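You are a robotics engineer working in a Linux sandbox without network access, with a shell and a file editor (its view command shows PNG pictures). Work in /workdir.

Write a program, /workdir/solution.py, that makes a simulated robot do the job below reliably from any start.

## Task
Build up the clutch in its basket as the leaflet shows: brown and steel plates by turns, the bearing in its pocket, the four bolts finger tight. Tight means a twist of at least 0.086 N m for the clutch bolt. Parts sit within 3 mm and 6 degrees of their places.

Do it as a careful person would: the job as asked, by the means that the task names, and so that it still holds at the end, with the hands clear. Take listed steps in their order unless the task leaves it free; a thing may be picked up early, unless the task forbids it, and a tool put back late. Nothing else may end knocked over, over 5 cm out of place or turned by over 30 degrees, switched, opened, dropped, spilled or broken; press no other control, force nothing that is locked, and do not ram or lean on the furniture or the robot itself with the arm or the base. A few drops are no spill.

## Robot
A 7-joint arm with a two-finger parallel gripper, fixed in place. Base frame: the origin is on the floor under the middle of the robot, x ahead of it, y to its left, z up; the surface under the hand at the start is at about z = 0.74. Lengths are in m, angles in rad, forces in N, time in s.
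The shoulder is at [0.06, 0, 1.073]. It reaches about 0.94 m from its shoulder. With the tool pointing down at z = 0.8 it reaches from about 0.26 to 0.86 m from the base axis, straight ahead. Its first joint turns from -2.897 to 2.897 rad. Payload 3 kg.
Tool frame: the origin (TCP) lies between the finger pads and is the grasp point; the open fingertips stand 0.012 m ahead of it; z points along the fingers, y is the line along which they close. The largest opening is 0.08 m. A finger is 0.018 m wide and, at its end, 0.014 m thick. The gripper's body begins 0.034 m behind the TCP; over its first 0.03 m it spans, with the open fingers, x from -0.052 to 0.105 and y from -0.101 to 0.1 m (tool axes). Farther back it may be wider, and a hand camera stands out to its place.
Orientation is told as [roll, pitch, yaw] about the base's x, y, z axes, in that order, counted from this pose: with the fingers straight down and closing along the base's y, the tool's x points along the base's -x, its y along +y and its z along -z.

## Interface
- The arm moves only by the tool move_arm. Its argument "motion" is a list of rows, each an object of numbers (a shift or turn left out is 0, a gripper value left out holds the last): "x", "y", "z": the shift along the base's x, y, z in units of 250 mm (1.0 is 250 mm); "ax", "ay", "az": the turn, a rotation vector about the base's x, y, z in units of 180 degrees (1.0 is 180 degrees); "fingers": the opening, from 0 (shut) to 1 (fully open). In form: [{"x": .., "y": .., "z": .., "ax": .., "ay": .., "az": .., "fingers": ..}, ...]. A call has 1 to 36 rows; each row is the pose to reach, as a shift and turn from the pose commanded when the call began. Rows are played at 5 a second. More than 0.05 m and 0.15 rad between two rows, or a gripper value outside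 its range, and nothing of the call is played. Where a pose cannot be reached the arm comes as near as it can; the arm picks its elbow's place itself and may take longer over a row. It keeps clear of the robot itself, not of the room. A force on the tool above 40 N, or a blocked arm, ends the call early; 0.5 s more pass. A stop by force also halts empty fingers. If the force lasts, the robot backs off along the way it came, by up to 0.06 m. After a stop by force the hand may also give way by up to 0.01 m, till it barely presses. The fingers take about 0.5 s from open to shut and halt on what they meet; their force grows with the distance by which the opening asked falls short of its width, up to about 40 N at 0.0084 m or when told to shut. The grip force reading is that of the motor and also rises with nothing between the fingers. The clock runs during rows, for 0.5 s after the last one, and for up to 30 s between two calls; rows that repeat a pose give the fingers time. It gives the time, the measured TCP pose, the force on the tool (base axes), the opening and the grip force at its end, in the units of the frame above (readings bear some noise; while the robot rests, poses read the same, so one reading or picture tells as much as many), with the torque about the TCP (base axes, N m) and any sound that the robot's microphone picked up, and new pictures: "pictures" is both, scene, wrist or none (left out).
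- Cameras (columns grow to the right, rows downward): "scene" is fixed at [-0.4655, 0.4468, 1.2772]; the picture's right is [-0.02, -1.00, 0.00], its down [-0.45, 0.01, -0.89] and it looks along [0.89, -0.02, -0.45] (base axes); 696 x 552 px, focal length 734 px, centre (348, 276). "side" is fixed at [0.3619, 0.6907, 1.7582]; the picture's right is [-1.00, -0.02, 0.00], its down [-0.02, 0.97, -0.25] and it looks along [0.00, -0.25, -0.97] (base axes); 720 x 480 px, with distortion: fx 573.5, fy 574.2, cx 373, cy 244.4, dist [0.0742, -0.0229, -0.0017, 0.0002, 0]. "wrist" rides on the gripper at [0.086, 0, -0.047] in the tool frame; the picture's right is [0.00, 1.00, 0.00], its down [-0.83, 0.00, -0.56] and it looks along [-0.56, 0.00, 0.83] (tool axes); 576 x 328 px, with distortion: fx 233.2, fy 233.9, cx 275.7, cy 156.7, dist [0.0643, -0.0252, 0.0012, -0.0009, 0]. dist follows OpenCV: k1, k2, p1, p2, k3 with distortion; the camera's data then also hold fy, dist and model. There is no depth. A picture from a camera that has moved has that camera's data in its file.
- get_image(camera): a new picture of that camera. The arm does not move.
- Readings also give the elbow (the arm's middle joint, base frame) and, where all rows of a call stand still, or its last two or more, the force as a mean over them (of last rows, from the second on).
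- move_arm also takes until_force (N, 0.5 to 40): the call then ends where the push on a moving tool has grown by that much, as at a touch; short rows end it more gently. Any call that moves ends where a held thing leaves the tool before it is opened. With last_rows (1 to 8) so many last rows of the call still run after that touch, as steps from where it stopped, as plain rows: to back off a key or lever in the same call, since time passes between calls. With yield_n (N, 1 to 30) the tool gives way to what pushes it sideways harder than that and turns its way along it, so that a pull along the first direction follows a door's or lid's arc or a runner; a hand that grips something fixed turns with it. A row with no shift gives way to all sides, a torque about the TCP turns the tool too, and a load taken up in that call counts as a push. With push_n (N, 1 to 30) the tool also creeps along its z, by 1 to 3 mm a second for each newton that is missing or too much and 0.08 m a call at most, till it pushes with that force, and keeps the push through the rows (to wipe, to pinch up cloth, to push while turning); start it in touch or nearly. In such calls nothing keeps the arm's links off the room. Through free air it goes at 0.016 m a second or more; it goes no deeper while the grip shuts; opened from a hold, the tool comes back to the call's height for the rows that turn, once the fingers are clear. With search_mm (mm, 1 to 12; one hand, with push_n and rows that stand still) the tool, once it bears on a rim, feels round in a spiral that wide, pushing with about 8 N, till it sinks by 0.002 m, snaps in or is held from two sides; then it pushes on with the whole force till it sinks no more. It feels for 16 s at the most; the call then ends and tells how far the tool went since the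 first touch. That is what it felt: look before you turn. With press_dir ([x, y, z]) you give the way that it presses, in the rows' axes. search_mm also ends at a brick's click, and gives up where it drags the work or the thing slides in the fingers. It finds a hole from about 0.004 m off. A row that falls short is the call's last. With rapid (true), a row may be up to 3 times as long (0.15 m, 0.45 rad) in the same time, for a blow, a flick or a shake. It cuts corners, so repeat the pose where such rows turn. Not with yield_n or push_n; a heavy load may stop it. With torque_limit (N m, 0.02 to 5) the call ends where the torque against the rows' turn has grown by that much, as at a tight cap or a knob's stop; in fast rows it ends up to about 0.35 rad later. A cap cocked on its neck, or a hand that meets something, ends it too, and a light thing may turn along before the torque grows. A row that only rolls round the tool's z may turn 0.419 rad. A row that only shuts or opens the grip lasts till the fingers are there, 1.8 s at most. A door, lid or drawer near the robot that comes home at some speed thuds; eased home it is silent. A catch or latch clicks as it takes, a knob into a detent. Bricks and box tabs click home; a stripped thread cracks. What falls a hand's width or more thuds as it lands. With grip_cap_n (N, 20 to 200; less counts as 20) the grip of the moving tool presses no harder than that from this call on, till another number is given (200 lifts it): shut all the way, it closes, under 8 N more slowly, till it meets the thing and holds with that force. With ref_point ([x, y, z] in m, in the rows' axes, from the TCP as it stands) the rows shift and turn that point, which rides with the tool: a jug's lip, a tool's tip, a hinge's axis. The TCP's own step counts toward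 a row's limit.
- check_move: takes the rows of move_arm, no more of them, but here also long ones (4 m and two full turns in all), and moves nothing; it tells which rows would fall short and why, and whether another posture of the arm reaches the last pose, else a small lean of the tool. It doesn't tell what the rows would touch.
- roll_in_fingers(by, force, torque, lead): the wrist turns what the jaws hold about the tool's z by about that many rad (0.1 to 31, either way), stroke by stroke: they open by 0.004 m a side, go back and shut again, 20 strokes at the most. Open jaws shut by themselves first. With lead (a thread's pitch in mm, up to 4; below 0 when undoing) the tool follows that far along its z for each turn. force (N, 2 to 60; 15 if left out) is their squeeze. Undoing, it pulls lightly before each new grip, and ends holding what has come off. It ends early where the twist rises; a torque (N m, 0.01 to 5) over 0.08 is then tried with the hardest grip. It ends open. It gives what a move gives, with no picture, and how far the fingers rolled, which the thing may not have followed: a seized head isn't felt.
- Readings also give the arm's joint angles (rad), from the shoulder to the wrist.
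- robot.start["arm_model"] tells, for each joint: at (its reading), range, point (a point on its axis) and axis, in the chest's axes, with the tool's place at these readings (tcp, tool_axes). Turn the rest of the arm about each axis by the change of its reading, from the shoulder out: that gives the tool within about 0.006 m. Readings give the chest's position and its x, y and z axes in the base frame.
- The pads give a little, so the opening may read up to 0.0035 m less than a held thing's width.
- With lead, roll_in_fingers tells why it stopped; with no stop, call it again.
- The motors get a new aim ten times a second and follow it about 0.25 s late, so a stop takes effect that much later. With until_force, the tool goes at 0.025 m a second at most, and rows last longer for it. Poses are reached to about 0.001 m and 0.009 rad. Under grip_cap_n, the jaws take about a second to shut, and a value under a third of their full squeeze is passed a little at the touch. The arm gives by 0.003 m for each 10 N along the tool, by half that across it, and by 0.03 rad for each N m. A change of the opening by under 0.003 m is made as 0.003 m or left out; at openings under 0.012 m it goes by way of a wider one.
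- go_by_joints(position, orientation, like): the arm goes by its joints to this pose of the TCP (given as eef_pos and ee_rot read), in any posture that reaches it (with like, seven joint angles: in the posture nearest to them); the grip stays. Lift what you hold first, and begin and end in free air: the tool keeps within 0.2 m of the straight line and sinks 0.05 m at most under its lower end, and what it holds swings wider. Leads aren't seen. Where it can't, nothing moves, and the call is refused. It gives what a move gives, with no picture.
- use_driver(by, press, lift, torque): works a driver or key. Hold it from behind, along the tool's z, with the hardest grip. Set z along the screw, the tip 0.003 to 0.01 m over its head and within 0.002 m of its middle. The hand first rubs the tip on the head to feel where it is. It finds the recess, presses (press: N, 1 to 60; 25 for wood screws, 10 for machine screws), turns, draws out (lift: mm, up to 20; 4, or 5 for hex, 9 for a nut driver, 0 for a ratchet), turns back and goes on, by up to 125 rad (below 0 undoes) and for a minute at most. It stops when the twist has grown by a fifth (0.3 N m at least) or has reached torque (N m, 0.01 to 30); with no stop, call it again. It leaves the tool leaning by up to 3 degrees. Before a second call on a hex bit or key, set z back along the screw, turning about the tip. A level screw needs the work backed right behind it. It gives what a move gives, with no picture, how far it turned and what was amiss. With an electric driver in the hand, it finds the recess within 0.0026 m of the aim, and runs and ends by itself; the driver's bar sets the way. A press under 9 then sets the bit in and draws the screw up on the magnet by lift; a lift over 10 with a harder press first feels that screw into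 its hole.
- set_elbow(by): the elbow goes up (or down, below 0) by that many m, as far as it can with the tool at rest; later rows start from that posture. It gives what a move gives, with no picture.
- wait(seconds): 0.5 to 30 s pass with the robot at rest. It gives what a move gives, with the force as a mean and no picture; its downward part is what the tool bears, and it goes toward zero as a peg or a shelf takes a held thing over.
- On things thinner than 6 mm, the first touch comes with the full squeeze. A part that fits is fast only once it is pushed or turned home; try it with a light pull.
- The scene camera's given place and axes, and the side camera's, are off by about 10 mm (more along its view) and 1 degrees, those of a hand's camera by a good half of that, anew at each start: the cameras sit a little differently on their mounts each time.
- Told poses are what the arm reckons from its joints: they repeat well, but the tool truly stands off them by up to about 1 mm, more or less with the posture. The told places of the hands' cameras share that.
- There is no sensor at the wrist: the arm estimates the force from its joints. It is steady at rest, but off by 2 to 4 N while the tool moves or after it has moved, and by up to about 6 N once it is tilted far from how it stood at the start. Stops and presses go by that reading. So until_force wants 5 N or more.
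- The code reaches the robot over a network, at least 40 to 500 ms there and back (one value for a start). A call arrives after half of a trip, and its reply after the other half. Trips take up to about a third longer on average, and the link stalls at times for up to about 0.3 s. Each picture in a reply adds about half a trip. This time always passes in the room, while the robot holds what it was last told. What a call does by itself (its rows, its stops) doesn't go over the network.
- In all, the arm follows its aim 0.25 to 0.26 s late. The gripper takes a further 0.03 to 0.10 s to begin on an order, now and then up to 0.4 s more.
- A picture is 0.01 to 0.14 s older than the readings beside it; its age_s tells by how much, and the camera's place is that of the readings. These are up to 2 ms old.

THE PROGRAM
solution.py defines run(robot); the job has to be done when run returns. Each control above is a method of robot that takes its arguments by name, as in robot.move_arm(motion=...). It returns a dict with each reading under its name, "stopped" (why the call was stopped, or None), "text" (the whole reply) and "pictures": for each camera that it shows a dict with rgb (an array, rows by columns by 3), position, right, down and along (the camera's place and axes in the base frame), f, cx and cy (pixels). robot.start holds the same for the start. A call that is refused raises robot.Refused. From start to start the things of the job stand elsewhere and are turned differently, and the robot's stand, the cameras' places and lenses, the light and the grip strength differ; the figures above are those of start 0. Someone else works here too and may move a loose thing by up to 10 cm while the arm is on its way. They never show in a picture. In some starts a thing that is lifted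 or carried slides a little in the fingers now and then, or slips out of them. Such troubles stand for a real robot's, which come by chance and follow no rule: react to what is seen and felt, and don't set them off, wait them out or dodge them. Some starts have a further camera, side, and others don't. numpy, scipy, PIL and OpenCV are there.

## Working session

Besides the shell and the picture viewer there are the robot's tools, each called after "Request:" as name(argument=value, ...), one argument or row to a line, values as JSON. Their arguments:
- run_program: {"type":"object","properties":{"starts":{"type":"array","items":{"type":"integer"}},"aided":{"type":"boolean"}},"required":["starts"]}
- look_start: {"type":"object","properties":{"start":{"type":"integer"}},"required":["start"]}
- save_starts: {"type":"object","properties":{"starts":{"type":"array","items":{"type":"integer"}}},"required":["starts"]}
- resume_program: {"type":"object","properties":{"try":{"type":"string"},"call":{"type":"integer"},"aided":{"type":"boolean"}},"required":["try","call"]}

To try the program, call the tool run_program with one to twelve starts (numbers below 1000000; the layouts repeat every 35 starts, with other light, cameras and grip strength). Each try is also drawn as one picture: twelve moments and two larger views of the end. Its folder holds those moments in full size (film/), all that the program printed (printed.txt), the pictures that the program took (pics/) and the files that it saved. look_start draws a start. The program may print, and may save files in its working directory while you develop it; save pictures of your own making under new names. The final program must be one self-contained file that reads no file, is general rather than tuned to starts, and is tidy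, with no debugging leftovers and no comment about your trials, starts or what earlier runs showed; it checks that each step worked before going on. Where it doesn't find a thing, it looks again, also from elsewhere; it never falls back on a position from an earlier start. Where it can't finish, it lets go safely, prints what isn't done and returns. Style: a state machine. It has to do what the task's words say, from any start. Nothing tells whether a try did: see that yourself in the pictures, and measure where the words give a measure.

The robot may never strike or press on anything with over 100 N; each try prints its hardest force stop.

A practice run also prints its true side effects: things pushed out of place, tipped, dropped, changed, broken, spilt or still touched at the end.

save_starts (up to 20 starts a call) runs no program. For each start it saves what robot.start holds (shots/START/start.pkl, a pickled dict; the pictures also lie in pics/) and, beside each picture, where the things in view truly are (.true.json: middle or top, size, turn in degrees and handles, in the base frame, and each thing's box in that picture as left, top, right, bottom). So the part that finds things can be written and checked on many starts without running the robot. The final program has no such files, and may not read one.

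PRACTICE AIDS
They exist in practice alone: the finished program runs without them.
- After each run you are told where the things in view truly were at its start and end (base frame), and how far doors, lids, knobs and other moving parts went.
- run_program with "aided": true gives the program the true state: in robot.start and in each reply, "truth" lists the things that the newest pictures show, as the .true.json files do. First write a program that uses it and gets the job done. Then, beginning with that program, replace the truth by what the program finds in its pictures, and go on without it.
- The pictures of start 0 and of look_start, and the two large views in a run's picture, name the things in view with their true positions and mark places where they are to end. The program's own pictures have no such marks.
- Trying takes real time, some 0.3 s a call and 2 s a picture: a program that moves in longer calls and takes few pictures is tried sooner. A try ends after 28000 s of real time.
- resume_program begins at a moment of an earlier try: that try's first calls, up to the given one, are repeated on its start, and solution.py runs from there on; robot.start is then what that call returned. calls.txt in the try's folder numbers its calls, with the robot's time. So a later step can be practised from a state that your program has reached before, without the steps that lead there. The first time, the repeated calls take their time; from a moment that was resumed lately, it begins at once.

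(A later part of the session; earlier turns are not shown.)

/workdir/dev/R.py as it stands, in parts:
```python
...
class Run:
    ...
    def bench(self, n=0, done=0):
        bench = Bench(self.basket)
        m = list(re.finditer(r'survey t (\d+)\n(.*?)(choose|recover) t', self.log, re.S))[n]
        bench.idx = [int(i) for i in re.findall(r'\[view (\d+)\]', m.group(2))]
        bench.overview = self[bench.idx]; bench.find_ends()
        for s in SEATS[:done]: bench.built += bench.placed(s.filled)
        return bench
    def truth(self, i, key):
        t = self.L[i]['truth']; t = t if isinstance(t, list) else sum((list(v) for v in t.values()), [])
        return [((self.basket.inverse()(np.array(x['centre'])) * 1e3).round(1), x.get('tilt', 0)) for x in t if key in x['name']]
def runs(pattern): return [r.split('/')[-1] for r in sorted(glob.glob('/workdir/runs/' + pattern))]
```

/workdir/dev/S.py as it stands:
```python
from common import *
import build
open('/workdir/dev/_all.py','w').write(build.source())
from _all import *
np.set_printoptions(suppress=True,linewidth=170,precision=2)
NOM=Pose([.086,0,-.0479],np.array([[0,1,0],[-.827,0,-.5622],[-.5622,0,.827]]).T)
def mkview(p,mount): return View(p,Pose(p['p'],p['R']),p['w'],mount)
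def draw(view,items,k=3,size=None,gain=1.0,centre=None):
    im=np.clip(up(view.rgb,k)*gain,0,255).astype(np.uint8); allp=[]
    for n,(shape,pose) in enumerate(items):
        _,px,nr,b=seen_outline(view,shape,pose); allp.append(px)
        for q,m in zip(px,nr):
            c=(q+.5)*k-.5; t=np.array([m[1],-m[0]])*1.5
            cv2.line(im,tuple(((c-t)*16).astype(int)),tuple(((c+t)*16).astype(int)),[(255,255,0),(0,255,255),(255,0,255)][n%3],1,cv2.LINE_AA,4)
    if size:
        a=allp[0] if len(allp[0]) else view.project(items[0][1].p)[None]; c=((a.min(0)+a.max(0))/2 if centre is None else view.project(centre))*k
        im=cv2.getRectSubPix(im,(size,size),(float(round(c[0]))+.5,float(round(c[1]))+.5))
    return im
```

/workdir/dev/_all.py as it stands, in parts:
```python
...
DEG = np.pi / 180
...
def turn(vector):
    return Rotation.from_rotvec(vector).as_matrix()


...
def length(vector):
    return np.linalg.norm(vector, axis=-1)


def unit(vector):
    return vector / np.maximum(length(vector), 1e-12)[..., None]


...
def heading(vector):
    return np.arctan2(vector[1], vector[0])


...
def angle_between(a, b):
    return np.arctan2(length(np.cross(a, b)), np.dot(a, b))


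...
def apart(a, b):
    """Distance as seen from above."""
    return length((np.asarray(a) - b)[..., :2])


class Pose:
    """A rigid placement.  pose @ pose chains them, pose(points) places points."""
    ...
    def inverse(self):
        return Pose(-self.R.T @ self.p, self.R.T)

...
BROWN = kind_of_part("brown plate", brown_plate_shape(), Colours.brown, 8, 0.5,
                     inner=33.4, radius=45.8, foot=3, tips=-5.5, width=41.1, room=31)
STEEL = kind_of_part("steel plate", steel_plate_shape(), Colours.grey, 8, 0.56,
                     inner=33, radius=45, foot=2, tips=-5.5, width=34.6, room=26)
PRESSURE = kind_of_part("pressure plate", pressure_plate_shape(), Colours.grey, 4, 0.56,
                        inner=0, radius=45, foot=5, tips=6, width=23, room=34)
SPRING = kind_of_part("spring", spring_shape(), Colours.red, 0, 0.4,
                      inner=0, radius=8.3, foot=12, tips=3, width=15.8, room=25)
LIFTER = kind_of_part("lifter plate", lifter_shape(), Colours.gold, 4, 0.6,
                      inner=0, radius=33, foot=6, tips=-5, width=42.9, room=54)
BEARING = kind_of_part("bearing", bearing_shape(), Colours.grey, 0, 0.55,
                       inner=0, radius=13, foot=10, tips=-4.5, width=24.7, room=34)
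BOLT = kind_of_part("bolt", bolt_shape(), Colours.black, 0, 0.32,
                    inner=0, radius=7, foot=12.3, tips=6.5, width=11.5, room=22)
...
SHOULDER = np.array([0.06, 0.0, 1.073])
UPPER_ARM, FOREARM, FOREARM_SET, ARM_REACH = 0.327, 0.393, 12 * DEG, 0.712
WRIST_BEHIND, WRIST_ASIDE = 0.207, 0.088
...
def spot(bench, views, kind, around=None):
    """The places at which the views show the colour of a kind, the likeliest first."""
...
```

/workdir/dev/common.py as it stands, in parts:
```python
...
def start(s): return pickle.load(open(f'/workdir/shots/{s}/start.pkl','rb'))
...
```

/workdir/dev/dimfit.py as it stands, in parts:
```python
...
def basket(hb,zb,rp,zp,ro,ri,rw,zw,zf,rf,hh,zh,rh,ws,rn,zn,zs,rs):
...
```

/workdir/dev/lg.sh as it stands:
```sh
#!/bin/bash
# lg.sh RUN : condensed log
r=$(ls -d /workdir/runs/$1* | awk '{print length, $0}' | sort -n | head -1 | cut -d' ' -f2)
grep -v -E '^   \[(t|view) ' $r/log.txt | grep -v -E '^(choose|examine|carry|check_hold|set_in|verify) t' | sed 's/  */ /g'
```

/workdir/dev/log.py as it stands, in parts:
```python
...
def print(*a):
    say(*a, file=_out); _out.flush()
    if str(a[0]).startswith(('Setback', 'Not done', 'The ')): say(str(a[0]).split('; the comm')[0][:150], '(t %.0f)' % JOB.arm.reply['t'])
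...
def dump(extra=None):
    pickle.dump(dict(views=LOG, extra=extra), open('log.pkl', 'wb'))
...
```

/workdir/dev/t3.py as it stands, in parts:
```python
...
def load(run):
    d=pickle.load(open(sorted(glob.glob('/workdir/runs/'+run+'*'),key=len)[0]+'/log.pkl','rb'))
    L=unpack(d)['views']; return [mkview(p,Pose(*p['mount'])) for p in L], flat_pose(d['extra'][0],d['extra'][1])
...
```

View /workdir/v/a.png

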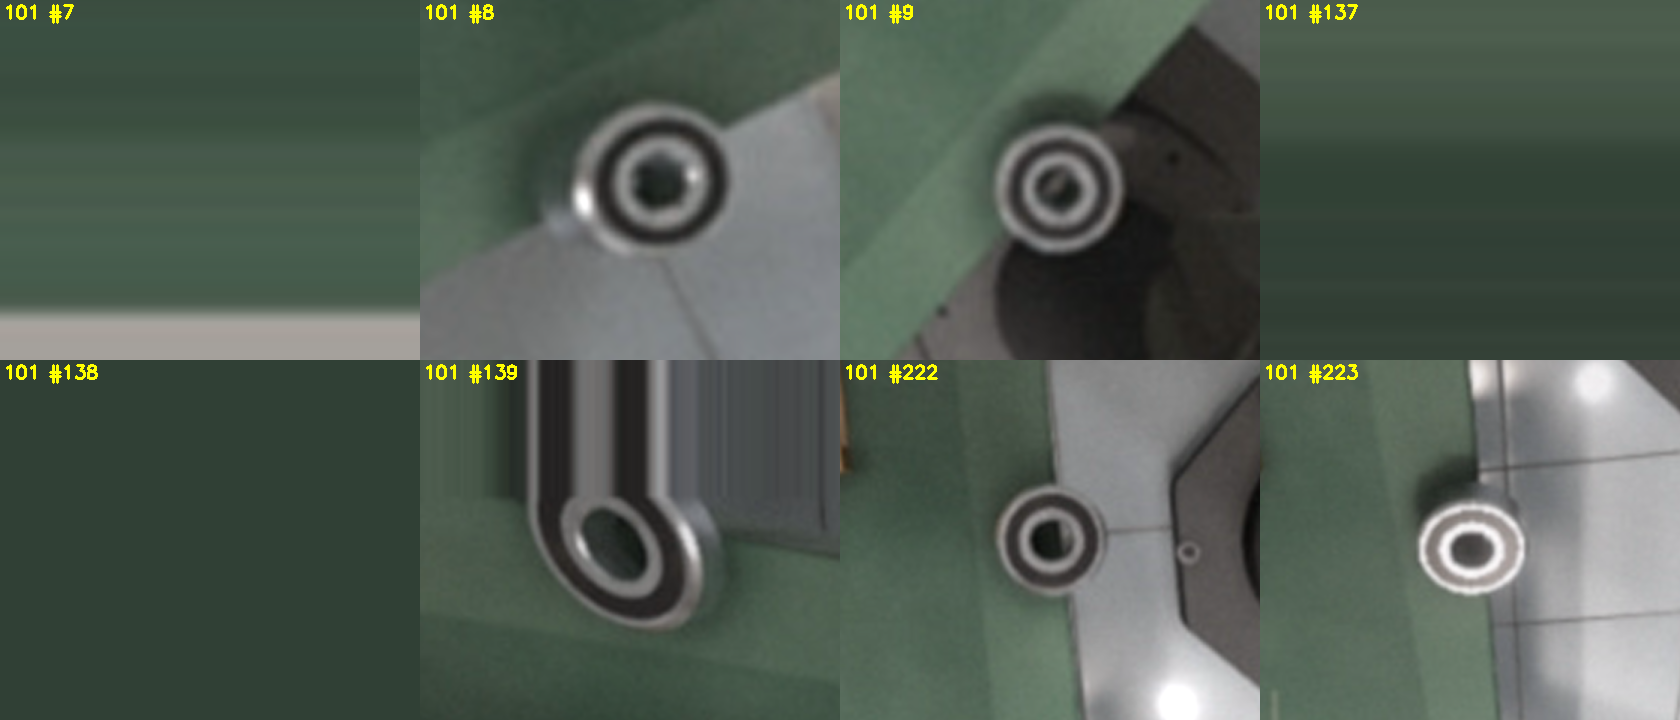

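```bash
cd /workdir/dev; ls ../runs/038_start93; cat ctx.sh; ./ctx.sh 038_start93 'bolt is not where' 8 12; echo ======; ./ctx.sh 038_start99 'spring is not where' 6 10; echo ======; ./ctx.sh 038_start99 'bearing is not where' 12 14; echo =====; ./ctx.sh 038_start99 'fingers do not get' 8 18
```

```text
calls.txt
film
film.png
log.pkl
log.txt
pics
printed.txt
solution.py
#!/bin/bash
# ctx.sh RUN PATTERN BEFORE AFTER [NTH] : log around a match
L=/workdir/runs/$1/log.txt
n=$(grep -n "$2" $L | sed -n "${5:-1}p" | cut -d: -f1)
sed -n "$((n-$3)),$((n+$4))p" $L | grep -v '\[view' | sed "s/  */ /g; s/real [0-9]* //; s/{'stops so far[^}]*}//; s/; the commanded pose.*//; s/ (the readings are.*//" | cut -c1-170
choose t 971
examine t 971
 [t 977.8 n30 p [486.6 344.4 821. ] err [ 0.5 0.3 0.4 7.4 -4.4 -4.9] F [2.6, -0.6, 0.6, -0.03] w 80.0 g 0 ]
 [t 982.2 n18 p [449.1 345.8 820.4] err [-0.2 0.4 -0.6 -0.2 -3. -2. ] F [0.3, -0.1, -0.1, 0.02] w 80.0 g 0 ]
 [t 985.3 n11 p [450. 345.7 821.1] err [ 0.2 0.1 0.1 -0.4 -7.1 1.6] F [1.5, -0.2, 0.2, -0.1] w 80.0 g 0 ]
Setback: the bolt is not where it was
recover t 985
 [t 988.2 n3 p [449.9 345.6 835.9] err [-0.1 -0.1 -0.2 0. 0. 0. ] F [0.3, -1.7, 0.8, 0.04] w 80.0 g 0 ]
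survey t 988
 [t 992.0 n15 p [185. 396.8 886.6] err [-0.2 -0.8 -0. 4.4 3.9 0.4] F [1.2, -0.7, 0.4, 0.07] w 80.0 g 0 ]
 [t 995.1 n11 p [295.1 280.9 886. ] err [-0.1 0.7 -0.6 -0.2 2.8 0.7] F [0.8, -0.6, 0.7, 0.11] w 80.0 g 0 ]
 [t 998.1 n11 p [409.7 169.3 887.3] err [ 0. -0.7 0.7 -4.5 -2.2 -1.4] F [0.8, -0.8, -0.9, 0.14] w 80.0 g 0 ]
 [t 1002.0 n15 p [606.6 344.8 895.3] err [ 0. -0.1 0.1 2.7 -0.7 -5.3] F [0.5, -1.0, -0.8, -0.02] w 80.0 g 0 ]
 [t 1005.3 n12 p [480.1 471.4 895.4] err [ 0. 0.5 0.2 -1.1 4.8 1.1] F [1.4, -0.4, -1.2, -0.04] w 80.0 g 0 ]
======
choose t 654
examine t 654
 [t 659.7 n19 p [477.8 666.1 805.2] err [-0.3 -0.9 -0.3 1.7 0.3 6.2] F [-0.4, -1.3, 0.2, 0.1] w 79.8 g 0 ]
 [t 662.1 n6 p [489.6 670.1 805.2] err [-0. 0.9 0.2 -1.1 -4.3 -1.5] F [0.2, -0.1, 0.3, 0.01] w 79.8 g 0 ]
Setback: the spring is not where it was
recover t 662
 [t 665.4 n3 p [489.8 669.6 819.4] err [ 0.2 -0.5 -0.9 0. 0. 0. ] F [0.2, -0.3, 0.1, 0.0] w 79.8 g 0 ]
survey t 665
 [t 669.2 n14 p [302.7 550.6 878.6] err [ 0.4 -0.5 -0.5 -5.2 5.5 -1. ] F [0.0, 0.1, 1.0, -0.09] w 79.8 g 0 ]
 [t 672.8 n12 p [429.9 425.5 879. ] err [ 0. -0.1 -0.1 3.3 -6.8 1.4] F [0.2, 0.5, 0.0, 0.03] w 79.8 g 0 ]
 [t 676.7 n13 p [597.8 290.2 874.6] err [-0.2 0.3 0.2 1.2 4.8 -4. ] F [1.2, 0.6, 0.1, 0.13] w 79.8 g 0 ]
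 [t 680.5 n13 p [712.9 455.5 879. ] err [-0.1 -0.2 -0.1 1.9 -0.3 2.7] F [0.5, -0.7, -0.3, 0.06] w 79.8 g 0 ]
======
 measure bearing q 0.83 at [-195.11 -127.41 9.6 ] tilt 0.1
 measure bearing q 0.89 at [ 224.78 -197.73 12.98] tilt 86.3
 measure bearing q 0.27 at [-47.47 -49.48 17.32] tilt 34.7
 measure bearing q 0.86 at [-235.76 -256.66 17.9 ] tilt 47.0
 measure bearing q 0.19 at [-233.82 263.44 15.62] tilt 27.2
 measure bearing q 0.33 at [ 225.46 -109.8 12.97] tilt 89.8
 measure bearing q 0.25 at [232.26 -27.2 13.17] tilt 90.0
examine t 764
 [t 771.2 n18 p [529.3 210.1 811.3] err [ 0.3 0.1 -0.2 -1.3 -2.3 -0.3] F [2.3, 0.4, 0.8, -0.11] w 79.8 g 0 ]
 [t 774.3 n9 p [538.2 182.8 817.8] err [-0.4 0. -0.2 1.9 0.7 0.7] F [0.8, 0.5, 0.0, -0.07] w 79.8 g 0 ]
Setback: the bearing is not where it was
recover t 774
 [t 777.5 n3 p [538.2 182.6 832.7] err [ 0. -0.2 -0.1 0. 0. 0. ] F [0.5, 0.7, -0.9, -0.18] w 79.8 g 0 ]
survey t 778
 [t 783.2 n23 p [272.5 568.6 873.3] err [ 0.4 -0.4 -0.2 -1.2 -2.7 -0.9] F [-0.9, -0.9, -0.4, 0.05] w 79.8 g 0 ]
 [t 786.9 n12 p [406.2 452. 873.8] err [-0.1 0.3 0.3 3.9 1.9 -0.2] F [-0.4, 0.2, 1.4, -0.04] w 79.8 g 0 ]
 [t 790.6 n12 p [543.4 332.3 873.4] err [-0.1 0.1 -0.1 -3. 3.1 3.8] F [-0.5, 1.0, 1.0, -0.07] w 79.8 g 0 ]
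 [t 794.2 n12 p [679.9 461.4 873.8] err [ 0.6 -0.5 0.3 4.2 -0.8 -7.2] F [-0.6, -0.8, 0.2, -0.02] w 79.8 g 0 ]
 [t 798.0 n12 p [550.3 580.9 873.4] err [-0.6 0.9 -0.1 -4.3 -0.2 4.7] F [-0.8, -1.7, -1.9, 0.15] w 79.8 g 0 ]
 [t 801.4 n11 p [424.8 697.6 872.9] err [ 0.3 -0.8 -0.6 -1.1 3.9 -1.4] F [-1.0, -1.6, 0.3, 0.03] w 79.8 g 0 ]
=====
 measure bolt q 0.52 at [ 140.18 -147.97 7.39] tilt 101.0
plan t 1335
 grasp cost 4.30 own 0.66 final False twist 125 lean 38 r 840 yaw 118 room 21 obstruction 0.00 tips 1.5
pick t 1335
 [t 1340.8 n13 p [723.9 513.3 787.9] err [-0.5 -0.4 0.5 1. -2.2 1. ] F [-0.5, -0.7, -0.5, 0.11] w 20.6 g 0 ]
 hover q 0.50 n 63 moved [-0.04 0.09 0.03 0.02 -0.03 -0.73]
 [t 1344.4 n13 p [727.3 515.2 768.6] err [ 3.4 1.9 11.7 10.6 -10.7 -3.5] F [-0.4, -0.2, 0.7, 0.09] w 20.6 g 0 {'the forearm leant on something, up to 38 N': '', 'hardest 
Setback: the fingers do not get at the bolt
recover t 1344
 [t 1347.6 n4 p [724.1 513.8 780.4] err [ -3.2 -1.4 -12.2 -10.6 10.7 5.5] F [-0.1, 0.0, 0.3, 0.01] w 20.6 g 0 {'the forearm leant on something, up to 38 N': '', 'hardest 
survey t 1348
 [t 1353.1 n22 p [299.2 549.2 866.6] err [ -3.1 -1.9 -12.5 -13.6 3.3 8.4] F [0.5, -1.1, 0.3, 0.1] w 79.8 g 0 {'hardest press of base, trunk or arm so far': '38 N'}]
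 [t 1356.8 n12 p [429.6 425.3 880.2] err [-0.3 -0.3 1.1 0.1 -2. 4.5] F [-1.3, 0.3, -0.7, -0.04] w 79.8 g 0 {'hardest press of base, trunk or arm so far': '38 N'}]
 [t 1360.7 n13 p [598.3 290.1 873.7] err [ 0.3 0.2 -0.7 0.3 5.1 -4. ] F [0.8, 1.5, 1.0, -0.07] w 79.8 g 0 {'hardest press of base, trunk or arm so far': '38 N'}]
 [t 1364.5 n13 p [712.3 455.7 879. ] err [-0.7 0. -0.1 -1.3 -1.8 -0.2] F [0.6, -1.3, 0.5, 0.01] w 79.8 g 0 {'hardest press of base, trunk or arm so far': '38 N'}]
 [t 1368.2 n12 p [586.2 581.9 879.1] err [ 1. 0.3 0. -3. 1.9 -0.6] F [0.6, -0.1, 0.4, -0.07] w 79.8 g 0 {'hardest press of base, trunk or arm so far': '38 N'}]
 [t 1371.8 n12 p [457.1 707. 879.3] err [-0.5 -0.4 0.2 1.8 0.5 1.2] F [0.1, -0.5, -0.7, -0.13] w 79.8 g 0 {'hardest press of base, trunk or arm so far': '38 N'}]
 [t 1376.5 n17 p [691.6 518.7 880.9] err [-0. 0.5 -0. 4.1 -1.6 5.4] F [-0.4, -1.4, -0.2, 0.1] w 79.8 g 0 {'hardest press of base, trunk or arm so far': '38 N'}]
choose t 1376
```

```bash
cd /workdir/dev; ./lg.sh 038_start104 | grep -B12 -A16 "no bolt is in" | cut -c1-170; echo =====;  grep -n -B12 -A6 "force" ../runs/038_start107/log.txt | grep -v view | cut -c1-230 | grep -B10 -A6 -i "40 N\|above\|force on" | head -50
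```

```text
 stroke w 11.0 F [3.9, 1.0, 1.4] off [-17.17 17.37 99.91] q [0.4, 0.564, 0.223, 1.929, -0.195, 0.665, 0.92]
 stroke w 11.0 F [3.5, 0.2, -2.0] off [-17.07 17.27 99.41] q [0.384, 0.567, 0.241, 1.923, -0.216, 0.672, 0.937]
 stroke w 11.0 F [5.1, 3.0, -0.5] off [-17.27 17.47 99.21] q [0.386, 0.565, 0.237, 1.93, -0.209, 0.663, 0.93]
 stroke w 10.8 F [2.2, 1.4, -0.5] off [-16.97 17.67 99.51] q [0.396, 0.565, 0.227, 1.923, -0.194, 0.674, 0.922]
 stroke w 10.6 F [4.4, 0.4, 2.1] off [-16.67 17.37 99.41] q [0.379, 0.569, 0.246, 1.922, -0.218, 0.674, 0.935]
 stroke w 11.0 F [2.4, 2.0, 0.3] off [-17.27 17.67 97.31] q [0.389, 0.571, 0.234, 1.923, -0.211, 0.668, 0.935]
 stroke w 10.8 F [3.9, 0.2, -0.2] off [-16.87 17.27 97.71] q [0.394, 0.571, 0.229, 1.923, -0.204, 0.67, 0.925]
 stroke w 10.8 F [4.6, 1.0, -0.3] off [-17.17 17.57 97.41] q [0.377, 0.572, 0.246, 1.923, -0.216, 0.67, 0.935]
 stroke w 10.8 F [4.0, 1.3, -0.5] off [-16.87 17.47 97.31] q [0.384, 0.571, 0.239, 1.925, -0.208, 0.667, 0.932]
 stroke w 10.6 F [3.1, 0.5, 0.4] off [-17.27 17.57 97.61] q [0.396, 0.569, 0.227, 1.925, -0.206, 0.668, 0.929]
 stroke w 10.6 F [2.5, 0.3, 0.2] off [-16.87 17.37 97.61] q [0.377, 0.572, 0.248, 1.923, -0.222, 0.67, 0.937]
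 seated q 0.62 n 44 off [-0.08 0.03 0.08 -0.12 0.06 0. ]
Setback: no bolt is in sight
recover t 1235
search_basket t 1238
 stray bolt q 0.67 n 297 at [-10.5 -75.25 7.44] tilt 102.7
plan t 1257
 grasp cost 4.36 own 1.33 final False twist 60 lean 20 r 582 yaw 88 room 30 obstruction 0.00 tips 1.5
pick t 1257
 hover q 0.29 n 63 moved [-0.08 0.05 0.09 -0.17 -0.39 -1.08]
put_down t 1287
 measure bolt q 0.59 at [-125.04 -114.17 7.4 ] tilt 101.1
plan t 1308
 grasp cost 1.12 own 0.21 final True twist 134 lean 12 r 470 yaw 163 room 22 obstruction 0.00 tips 1.0
pick t 1308
 hover q 0.40 n 50 moved [ 0.37 -0.13 -0.05 -0.04 -0.05 -0.61]
 release at [ 0. 0. 92.], twist -77 lean 89 w 14.1
 off by [-0.33 -0.16 0.11 -1.62 1.38 4.08]
 part at [ 0.04 -0.6 91.91]
=====
243-   [t 348.9 real 274 n4 p [648.9 375.2 783.5] err [-0.3  0.3  0.2  0.   0.   0. ] F [1.3, 0.4, -1.7, 0.12] w 36.9 g 0  ]
244-carry t 349
245-   release at [ 0.   0.  48.6], twist 81 lean 0 w 36.9
246-   [t 356.6 real 280 n29 p [384.9 446.3 842.2] err [-0.9  0.2  0.2 -2.5 -0.4 -0.5] F [0.8, 0.3, -1.4, -0.01] w 36.9 g 0  ]
247-check_hold t 357
250-   hold same 0.76 n 120 other 0.58 n 120 [-0.    0.05  0.86 -0.04 32.04  5.66]
251-   in hand q 0.76 n 120 moved [-0.37  0.09  0.14  0.76  0.99  2.28] slide 0.4
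252-set_in t 357
253-   [t 360.2 real 284 n4 p [386.4 446.3 842. ] err [ 0.5  0.  -0.2  0.   0.   0. ] F [1.6, -0.3, -1.8, -0.03] w 36.9 g 0  ]
254-   off by [ 0.31  0.38 -0.14 -2.7  -1.67 -2.82]
255:   [t 363.5 real 287 n17 p [386.3 446.1 816.3] err [ 0.4 -0.2 19.1 -1.4  1.4 -0. ] F [-0.7, -0.3, 0.3, 0.12] w 36.9 g 0 stopped in row 11: the force on the tool changed by as much as was asked; the commanded pose now lies on t
256-   part at [ 0.25 -0.05 67.76]
257-   [t 382.1 real 306 n3 p [385.6 446.  796.5] err [ -0.7  -0.1 -19.8   4.2  -2.8   7. ] F [2.5, 3.8, 2.6, -0.13] w 36.9 g 0  {'the tool went since the first touch': [-0.0007, -0.0002, 0.0001]}]
258-   searched, part at [-0.27  0.38 47.96]
259:   [t 383.4 real 308 n2 p [384.2 444.2 796.7] err [-1.4 -1.8  0.2 -5.7  7.   2. ] F [0.5, -0.1, -0.4, -0.03] w 22.8 g 0 stopped in row 1: the force on the tool passed its limit at 40 N (the readings are from after the stop); t
260-   [t 384.8 real 309 n2 p [384.2 444.3 796.7] err [0.  0.1 0.  0.  0.  0. ] F [-0.1, 0.3, -0.2, -0.03] w 22.8 g 0  ]
261-   [t 387.2 real 310 n7 p [383.6 444.2 852.1] err [-0.6  0.  -0.6  0.   0.   0. ] F [1.9, 0.2, -1.0, 0.02] w 22.8 g 0  ]
262-verify t 387
263-   [t 390.9 real 311 n10 p [346.9 469.1 828. ] err [-0.2  0.3 -0.4 -1.2 -1.6 -2.5] F [0.0, 0.3, -1.3, -0.05] w 80.2 g 0  ]
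265-   seated q 0.79 n 129 off [-0.12 -0.57  0.16 -2.43  0.   -5.3 ]
--
326-   [t 470.5 real 382 n4 p [451.1 588.3 788.3] err [-0.2 -0.1  0.2  0.7 -0.7  0. ] F [0.5, 0.7, -1.2, 0.14] w 23.2 g 43  ]
327-carry t 470
328-   release at [ 0.   0.  49.4], twist 81 lean 0 w 23.2
329-   [t 476.4 real 387 n21 p [385.4 446.7 855.6] err [-0.1  0.2 -0.3  1.7 -2.7 -5.7] F [1.7, 0.5, -2.2, 0.12] w 23.2 g 43  ]
330-check_hold t 476
333-   hold same 0.80 n 110 other 0.79 n 110 [-0.04  0.03  0.12 -0.3  -1.59  5.5 ]
334-   in hand q 0.80 n 110 moved [-0.03  0.02  0.11 -0.28 -1.53  5.27] slide 0.1
335-set_in t 476
336-   [t 480.2 real 392 n4 p [385.4 446.7 856. ] err [0.  0.  0.4 0.  0.  7.3] F [2.6, -0.2, -1.0, 0.12] w 23.2 g 43  ]
337-   off by [-0.09  0.17 -0.05  2.59 -1.42  4.98]
338:   [t 483.6 real 395 n18 p [384.9 447.2 828.2] err [-0.5  0.5 20.6  0.   0.   7.3] F [1.8, -0.7, -1.3, 0.08] w 23.2 g 43 stopped in row 12: the force on the tool changed by as much as was asked; the commanded pose now lies on 
339-   part at [ 0.11  0.9  69.55]
340-   [t 485.2 real 396 n2 p [384.9 447.1 828.3] err [ 0.  -0.1  0.1  0.   0.   0. ] F [2.3, -0.8, -0.6, 0.09] w 30.4 g 0  ]
341-   [t 487.0 real 397 n4 p [385.  446.5 852. ] err [ 0.1 -0.7 -0.2  0.   0.   0. ] F [0.5, 0.0, -1.4, 0.02] w 30.4 g 0  ]
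342-verify t 487
343-   [t 490.1 real 399 n6 p [372.7 449.9 853. ] err [ 0.6 -0.6  0.2  0.4 -2.8 -2.5] F [0.9, 0.9, -2.6, 0.09] w 80.2 g 0  ]
--
595-   hover q 0.26 n 53 moved [ 0.04 -0.18 -0.03  0.17  0.19 -0.01]
596-   [t 796.9 real 687 n6 p [462.8 354.7 773.6] err [-0.2  0.4  0.1  0.   0.   0. ] F [0.6, -0.3, -1.1, 0.08] w 22.0 g 0  ]
597-   [t 798.6 real 689 n2 p [462.8 354.6 773.5] err [-0.2  0.3  0.   0.   0.   0. ] F [0.6, -0.4, -1.0, 0.08] w 10.6 g 43  ]
598-   [t 800.4 real 691 n4 p [463.  354.4 798.2] err [ 0.   0.1 -0.3 -1.   0.   0. ] F [0.9, -0.6, -0.6, 0.1] w 10.6 g 43  ]
599-carry t 800
600-   release at [17.68 17.68 79.4 ], twist 49 lean 0 w 10.6
601-   [t 806.2 real 697 n21 p [386.  472.1 862.9] err [ 0.2  0.6 -0.3  4.6 -2.5 -0.3] F [1.6, 0.4, -2.1, 0.05] w 10.6 g 43  ]
602-check_hold t 806
604-set_in t 806
605-   off by [ 0.17  0.58 -0.33  4.56 -2.47 -0.31]
606:   [t 809.8 real 701 n11 p [385.7 471.7 842.8] err [-0.3 -0.4  4.9  0.   0.   0. ] F [1.0, -0.7, 0.1, 0.05] w 10.6 g 44 stopped in row 9: the force on the tool changed by as much as was asked; the commanded pose now lies on th
607-   part at [17.81 17.93 83.96]
```

```bash
cd /workdir/dev; grep -m1 "leant" ../runs/038_start99/log.txt | cut -c1-600; grep -l "leant" ../runs/*/log.txt; for f in $(grep -l "leant" ../runs/*/log.txt); do echo $f; grep -B6 -m1 "leant" $f | grep -E "grasp cost|release|leant" | sed 's/  */ /g' | cut -c1-260; done; ls ../runs/038_start99/film; grep -n "1344\|134[0-9]\.[0-9]" ../runs/038_start99/calls.txt | cut -c1-200
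```

```text
   [t 1344.4 real 1317 n13 p [727.3 515.2 768.6] err [  3.4   1.9  11.7  10.6 -10.7  -3.5] F [-0.4, -0.2, 0.7, 0.09] w 20.6 g 0  {'the forearm leant on something, up to 38 N': '', 'hardest press of base, trunk or arm so far': '38 N'}]
../runs/029_start21/log.txt
../runs/038_start99/log.txt
../runs/029_start21/log.txt
 [t 1168.9 real 1015 n12 p [485.7 480.6 823.3] err [-0.9 4. 20.7 8.9 -3.1 -0.6] F [0.7, 0.6, 0.7, 0.01] w 18.0 g 44 stopped in row 6: the arm was blocked (forearm on something outside); the commanded pose is now the measured one {'the forearm leant on somethin
../runs/038_start99/log.txt
 grasp cost 4.30 own 0.66 final False twist 125 lean 38 r 840 yaw 118 room 21 obstruction 0.00 tips 1.5
 [t 1344.4 real 1317 n13 p [727.3 515.2 768.6] err [ 3.4 1.9 11.7 10.6 -10.7 -3.5] F [-0.4, -0.2, 0.7, 0.09] w 20.6 g 0 {'the forearm leant on something, up to 38 N': '', 'hardest press of base, trunk or arm so far': '38 N'}]
00_0s.png
01_55s.png
02_113s.png
03_162s.png
04_257s.png
05_395s.png
06_611s.png
07_798s.png
08_985s.png
09_1155s.png
10_1425s.png
11_1730s.png
721:721 1340.8 s move_arm
722:722 1341.0 s get_image
723:723 1344.4 s move_arm
724:724 1346.1 s wait
725:725 1347.6 s move_arm
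726:726 1348.0 s check_move
```

View /workdir/runs/038_start99/film.png

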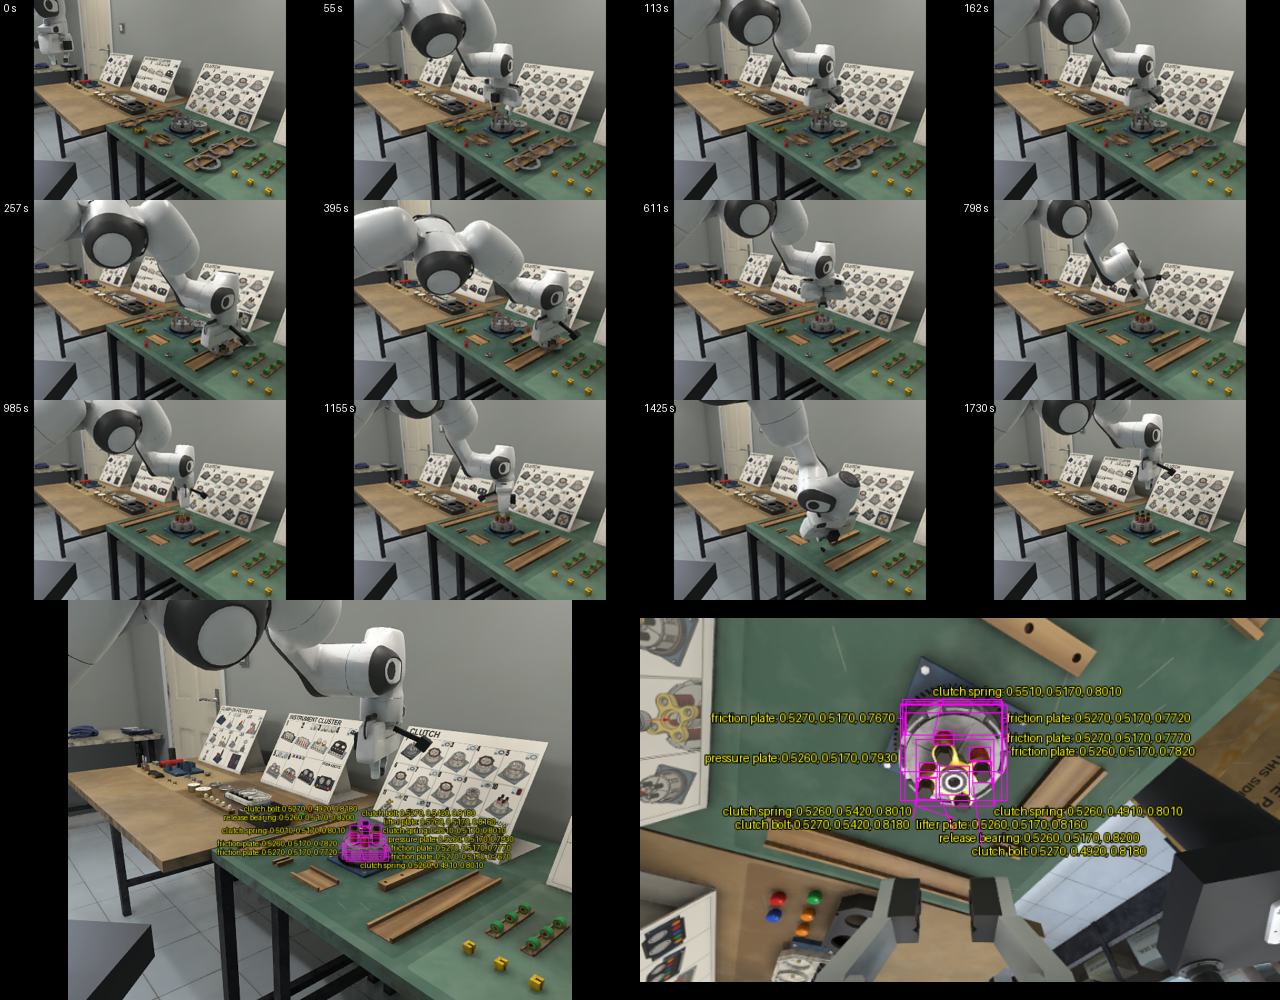

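```bash
cd /workdir/dev; cat > fk.py <<'EOF'
from R import *
st=pickle.load(open(sorted(glob.glob('/workdir/shots/*/start.pkl'))[0],'rb'))
AM=st['arm_model']; CH=np.array(st['chest position'])
J=AM['joints'] if isinstance(AM,dict) and 'joints' in AM else None
def fk(q):
    T=Pose(CH); pts=[];ax=[]
    for j,a in zip(J,q):
        p,u=np.array(j['point']),np.array(j['axis'])
        pts.append(T(p)); ax.append(T.R@u)
        R=turn(u*(a-j['at'])); T=T@Pose(p-R@p,R)
    return np.array(pts),np.array(ax),T(np.array(AM['tcp']))
if __name__=='__main__':
    print(AM)
    r=Run('038_start99')
    i=min(range(len(r.L)),key=lambda i:abs(r.L[i]['t']-1340.8)); L=r.L[i]; print(L['q'],L['p'])
    P,A,tcp=fk(L['q']); B=r.basket.inverse()
    print(tcp); print(B(P)*1e3); print(A@B.R.T)
EOF
timeout 200 python3 fk.py
```

```text
{'at': [0.82013, -0.34348, 0.00506, 2.34852, 0.00262, 1.13621, 0.8224], 'range': [[-2.86234, 2.86234], [-1.72788, 1.72788], [-2.86234, 2.86234], [0.10472, 3.03687], [-2.86234, 2.86234], [-0.57596, 3.12414], [-3.64774, 2.07694]], 'point': [[0.06, 0.0, 0.0], [0.06, 0.0, 0.0], [-0.0126, -0.0778, 0.2975], [0.0401, -0.0207, 0.3253], [0.3002, 0.2605, 0.2386], [0.3002, 0.2605, 0.2386], [0.36, 0.3251, 0.1317]], 'axis': [[0.0, 0.0, 1.0], [-0.7312, 0.6822, 0.0], [-0.2298, -0.2463, 0.9416], [-0.7344, 0.6787, -0.0017], [0.6163, 0.6658, -0.4207], [-0.7336, 0.6795, 0.0007], [-0.0001, 0.0008, -1.0]], 'slides': [False, False, False, False, False, False, False], 'tcp': [0.36, 0.3252, 0.0317], 'tool_axes': [[-1.0, -0.0012, 0.0001], [-0.0012, 1.0, 0.0008], [-0.0001, 0.0008, -1.0]]}
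[0.555, 1.325, 0.407, 0.826, -1.237, 0.946, -1.511] [0.72 0.51 0.79]Traceback (most recent call last):
  File "/workdir/dev/fk.py", line 16, in <module>
    P,A,tcp=fk(L['q']); B=r.basket.inverse()
            ~~^^^^^^^^
  File "/workdir/dev/fk.py", line 7, in fk
    for j,a in zip(J,q):
               ~~~^^^^^
TypeError: 'NoneType' object is not iterable
```

```bash
cd /workdir/dev; sed -i "s/^J=.*/J=[dict(point=p,axis=a,at=t) for p,a,t in zip(AM['point'],AM['axis'],AM['at'])]/; /print(AM)/d" fk.py; cat >> fk.py <<'EOF'
    for y in (0.09,0.11,0.13): print(y, B(P[5]+A[5]*y)*1e3)
    b=r.bench(0); print(b.back,b.right,b.left)
EOF
timeout 200 python3 fk.py
```

```text
[0.555, 1.325, 0.407, 0.826, -1.237, 0.946, -1.511] [0.72 0.51 0.79]
[0.72 0.51 0.79]
[[-695.63  -34.07  333.23]
 [-695.63  -34.07  333.23]
 [-397.4  -104.65  410.11]
 [-371.93  -77.1   336.61]
 [   0.84  -73.24  213.03]
 [   0.84  -73.24  213.03]
 [ 107.39  -86.69  125.61]]
[[ 0.    0.    1.  ]
 [ 0.23  0.97  0.  ]
 [ 0.94 -0.22  0.24]
 [ 0.12  0.92  0.38]
 [ 0.87  0.09 -0.49]
 [-0.42  0.67 -0.61]
 [ 0.29 -0.54 -0.79]]
0.09 [-36.91 -13.04 157.8 ]
0.11 [-45.3    0.34 145.53]
0.13 [-53.69  13.72 133.25]
0.23 -0.23099999999999998 0.23299999999999998
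```

```bash
cd /workdir/dev; cat > y2.py <<'EOF'
from fk import *
def posture(pose):
    flange = pose.p - WRIST_BEHIND * pose.axis - SHOULDER
    along = flange
    for _ in range(3):
        wrist = flange - WRIST_ASIDE * unit(along - (along @ pose.axis) * pose.axis)
        span = min(length(wrist), UPPER_ARM+FOREARM)
        dip = FOREARM_SET - np.arcsin(wrist[2] / length(wrist)) + np.arccos(np.clip((FOREARM ** 2 + span ** 2 - UPPER_ARM ** 2) / (2 * FOREARM * span),-1,1))
        along = turn(Z * heading(wrist)) @ turn(Y * dip) @ X
        if ONCE: break
    return SHOULDER+wrist, along, unit(np.cross(pose.axis, along))
rows=[]
for name in runs('038_*')+runs('033_*'):
    r=Run(name)
    for L in r.L:
        P,A,tcp=fk(L['q']); pose=Pose(L['p'],L['R']); row=[angle_between(pose.axis,-Z)/DEG, L['q'][2], L['q'][4]]
        for ONCE in (1,0):
            W,f,l=posture(pose)
            row+=[length(W-P[5])*1e3, length(W+l*.13-P[5]-A[5]*.13)*1e3, (W+l*.13-P[5]-A[5]*.13)[2]*1e3]
        c=P[5]+A[5]*.13; low=c[2]-.05*np.sqrt(1-A[5][2]**2)-r.basket.p[2]
        rows.append(row+[low*1e3, apart(c,r.basket.p)*1e3])
rows=np.array(rows); print(len(rows))
for lo,hi in ((0,5),(5,25),(25,35),(35,60),(60,120)):
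    s=rows[(rows[:,0]>=lo)&(rows[:,0]<hi)]
    print(lo,hi,len(s)); print('  med',np.median(s,0)); print('  95',np.percentile(s,95,0)); print('  max',s.max(0)); print('  min',s.min(0))
EOF
timeout 500 python3 y2.py
```

```text
4565
0 5 2586
  med [  0.23   0.48  -0.4   22.15 235.92  -0.04  22.15 235.99  -0.04 263.11 159.34]
  95 [  0.49   1.04   0.07  48.57 263.84   1.43  48.45 263.84   1.44 303.59 337.  ]
  max [  4.7    1.4    0.69  69.94 292.18  11.7   69.   292.01  12.25 458.31 836.81]
  min [  0.    -0.92  -1.35   0.18 169.72 -12.48   0.29 170.5  -12.26 195.45   5.6 ]
5 25 636
  med [ 17.02   0.5   -0.54  28.9  229.34   7.53  21.83 236.61   8.53 230.57 189.06]
  95 [ 19.91   0.94   0.37  57.35 280.33  62.74  66.44 267.83  67.54 306.11 354.46]
  max [ 24.16   1.35   0.92 101.47 307.27  81.15  93.23 287.18  96.   364.07 444.93]
  min [  5.33  -0.86  -1.5    0.2   60.38 -84.47   0.24  59.96 -80.26 141.66   2.43]
25 35 1256
  med [ 31.51   0.33  -0.74  37.74 225.37  50.19  12.18 248.12  75.74 223.53 228.33]
  95 [ 31.8    0.85   0.66  80.87 294.58 112.34  27.96 264.68 129.34 342.05 405.11]
  max [ 32.92   1.25   1.04  99.15 316.31 124.89 121.21 297.46 149.66 360.55 480.47]
  min [  25.35   -1.5    -1.84    0.36   83.75 -133.89    0.38   49.82 -126.05  100.11    9.95]
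35 60 8
  med [ 38.1    0.2   -0.91  28.96 231.5   96.54   6.89 253.03 123.91 153.66 211.18]
  95 [ 40.93   0.43  -0.44  63.02 236.23 141.35  16.91 256.32 154.56 220.64 328.35]
  max [ 42.4    0.45  -0.4   73.74 236.44 142.21  20.84 256.32 155.98 220.64 358.17]
  min [ 35.06  -0.24  -1.31  23.44 200.11  27.58   3.69 239.19  31.59  70.2   55.41]
60 120 79
  med [  88.83    0.74    0.62   27.33  283.36 -191.28   16.52  241.93 -163.65  243.52  213.43]
  95 [  89.33    0.95    0.82   41.69  295.75 -168.88   28.29  254.8  -140.43  280.38  217.03]
  max [  89.73    1.07    1.15   54.85  311.76 -163.33   32.48  264.66 -135.34  305.1   221.29]
  min [  69.39   -0.09    0.29   12.95  264.54 -219.24    0.89  222.52 -197.34  218.15  133.83]
```

```bash
cd /workdir/dev; sed -i 's/np.cross(pose.axis, along)/np.cross(along, pose.axis)/' y2.py; timeout 500 python3 y2.py
```

```text
4565
0 5 2586
  med [  0.23   0.48  -0.4   22.15  39.66  -0.06  22.15  39.58  -0.06 263.11 159.34]
  95 [  0.49   1.04   0.07  48.57  86.95   0.55  48.45  86.73   0.55 303.59 337.  ]
  max [  4.7    1.4    0.69  69.94 123.35   2.84  69.   122.72   2.83 458.31 836.81]
  min [  0.    -0.92  -1.35   0.18   0.34  -4.7    0.29   0.35  -4.46 195.45   5.6 ]
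5 25 636
  med [ 17.02   0.5   -0.54  28.9   46.62  -4.56  21.83  37.69  -0.87 230.57 189.06]
  95 [ 19.91   0.94   0.37  57.35 113.68  13.88  66.44 123.94  19.37 306.11 354.46]
  max [ 24.16   1.35   0.92 101.47 263.02  25.26  93.23 261.98  36.86 364.07 444.93]
  min [  5.33  -0.86  -1.5    0.2    0.61 -23.6    0.24   0.57 -16.28 141.66   2.43]
25 35 1256
  med [ 31.51   0.33  -0.74  37.74  44.02 -18.28  12.18  17.72  -5.45 223.53 228.33]
  95 [ 31.8    0.85   0.66  80.87  67.11  -3.12  27.96  50.34   5.07 342.05 405.11]
  max [ 32.92   1.25   1.04  99.15 192.26  59.3  121.21 220.09  92.37 360.55 480.47]
  min [ 25.35  -1.5   -1.84   0.36   0.33 -39.26   0.38   0.42 -26.05 100.11   9.95]
35 60 8
  med [ 38.1    0.2   -0.91  28.96  29.1  -16.86   6.89  10.33  -4.56 153.66 211.18]
  95 [ 40.93   0.43  -0.44  63.02  54.31  -9.86  16.91  20.52  -1.25 220.64 328.35]
  max [ 42.4    0.45  -0.4   73.74  61.14  -9.86  20.84  22.99  -0.35 220.64 358.17]
  min [ 35.06  -0.24  -1.31  23.44  24.24 -29.04   3.69   4.47  -8.93  70.2   55.41]
60 120 79
  med [ 88.83   0.74   0.62  27.33  60.18 -54.84  16.52  32.05  -7.61 243.52 213.43]
  95 [ 89.33   0.95   0.82  41.69  73.24 -40.68  28.29  54.1   -3.16 280.38 217.03]
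  max [ 89.73   1.07   1.15  54.85  77.34 -27.66  32.48  59.65  -1.06 305.1  221.29]
  min [ 69.39  -0.09   0.29  12.95  30.59 -74.29   0.89   4.99 -18.17 218.15 133.83]
```

```bash
cd /workdir/dev; cat > y3.py <<'EOF'
# rank of the true parts among the spots of each first survey
from R import *
import time
KEY={BROWN:'friction',STEEL:'steel',PRESSURE:'pressure',SPRING:'spring',LIFTER:'lifter',BEARING:'bearing',BOLT:'bolt'}
out={}
for name in sum((runs(p) for p in sys.argv[2:]),[]):
    try: r=Run(name); b=r.bench(0)
    except Exception as e: continue
    row=[]
    for kind,key in KEY.items():
        if r.L[b.idx[0]]['truth']: T=[t for i in b.idx for t,_ in r.truth(i,key)]
        elif name=='038_start101' and kind is BEARING: T=[np.array([-237,-176,5.])]
        else: continue
        T=[t for k,t in enumerate(T) if all(apart(t,u)>1 for u in T[:k]) and length(t[:2])>60]
        S=[b.basket.inverse()(p)*1e3 for p in spot(b,b.overview,kind)]
        ranks=[next((k for k,s in enumerate(S) if apart(s,t)<15),-1) for t in T]
        out[name,kind.name]=(sorted(ranks),len(S))
pickle.dump(out,open(sys.argv[1],'wb'))
for kind in KEY:
    v=[x for (n,k),x in out.items() if k==kind.name]
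    print(kind.name,'runs',len(v),'missed',sum(x[0].count(-1) for x in v),'beyond7',sum(sum(k>=7 for k in x[0]) for x in v),'mean n %.1f'%np.mean([x[1] for x in v]),'mean worst rank %.2f'%np.mean([max(x[0]) for x in v if x[0]]))
print([(k,x) for k,x in out.items() if -1 in x[0] or max(x[0],default=0)>=7])
EOF
ls ../runs | cut -c1-3 | uniq -c | tail -14 | tr '\n' ' '; time timeout 560 python3 y3.py before.pkl '028_*' '029_*' '033_*' 038_start101
```

```text
      1 025       8 026       8 027      12 028      12 029       6 030       3 031       1 032       8 033       1 034       1 035       1 036       1 037      12 038 brown plate runs 32 missed 0 beyond7 0 mean n 8.3 mean worst rank 3.00
steel plate runs 32 missed 0 beyond7 0 mean n 11.9 mean worst rank 2.00
pressure plate runs 32 missed 0 beyond7 0 mean n 7.8 mean worst rank 0.00
spring runs 32 missed 0 beyond7 0 mean n 4.0 mean worst rank 3.00
lifter plate runs 32 missed 0 beyond7 0 mean n 1.1 mean worst rank 0.00
bearing runs 33 missed 0 beyond7 1 mean n 72.6 mean worst rank 0.33
bolt runs 32 missed 0 beyond7 0 mean n 20.6 mean worst rank 2.56
[(('038_start101', 'bearing'), ([11], 73))]
real	4m9.430s
user	4m8.029s
sys	0m6.224s
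```

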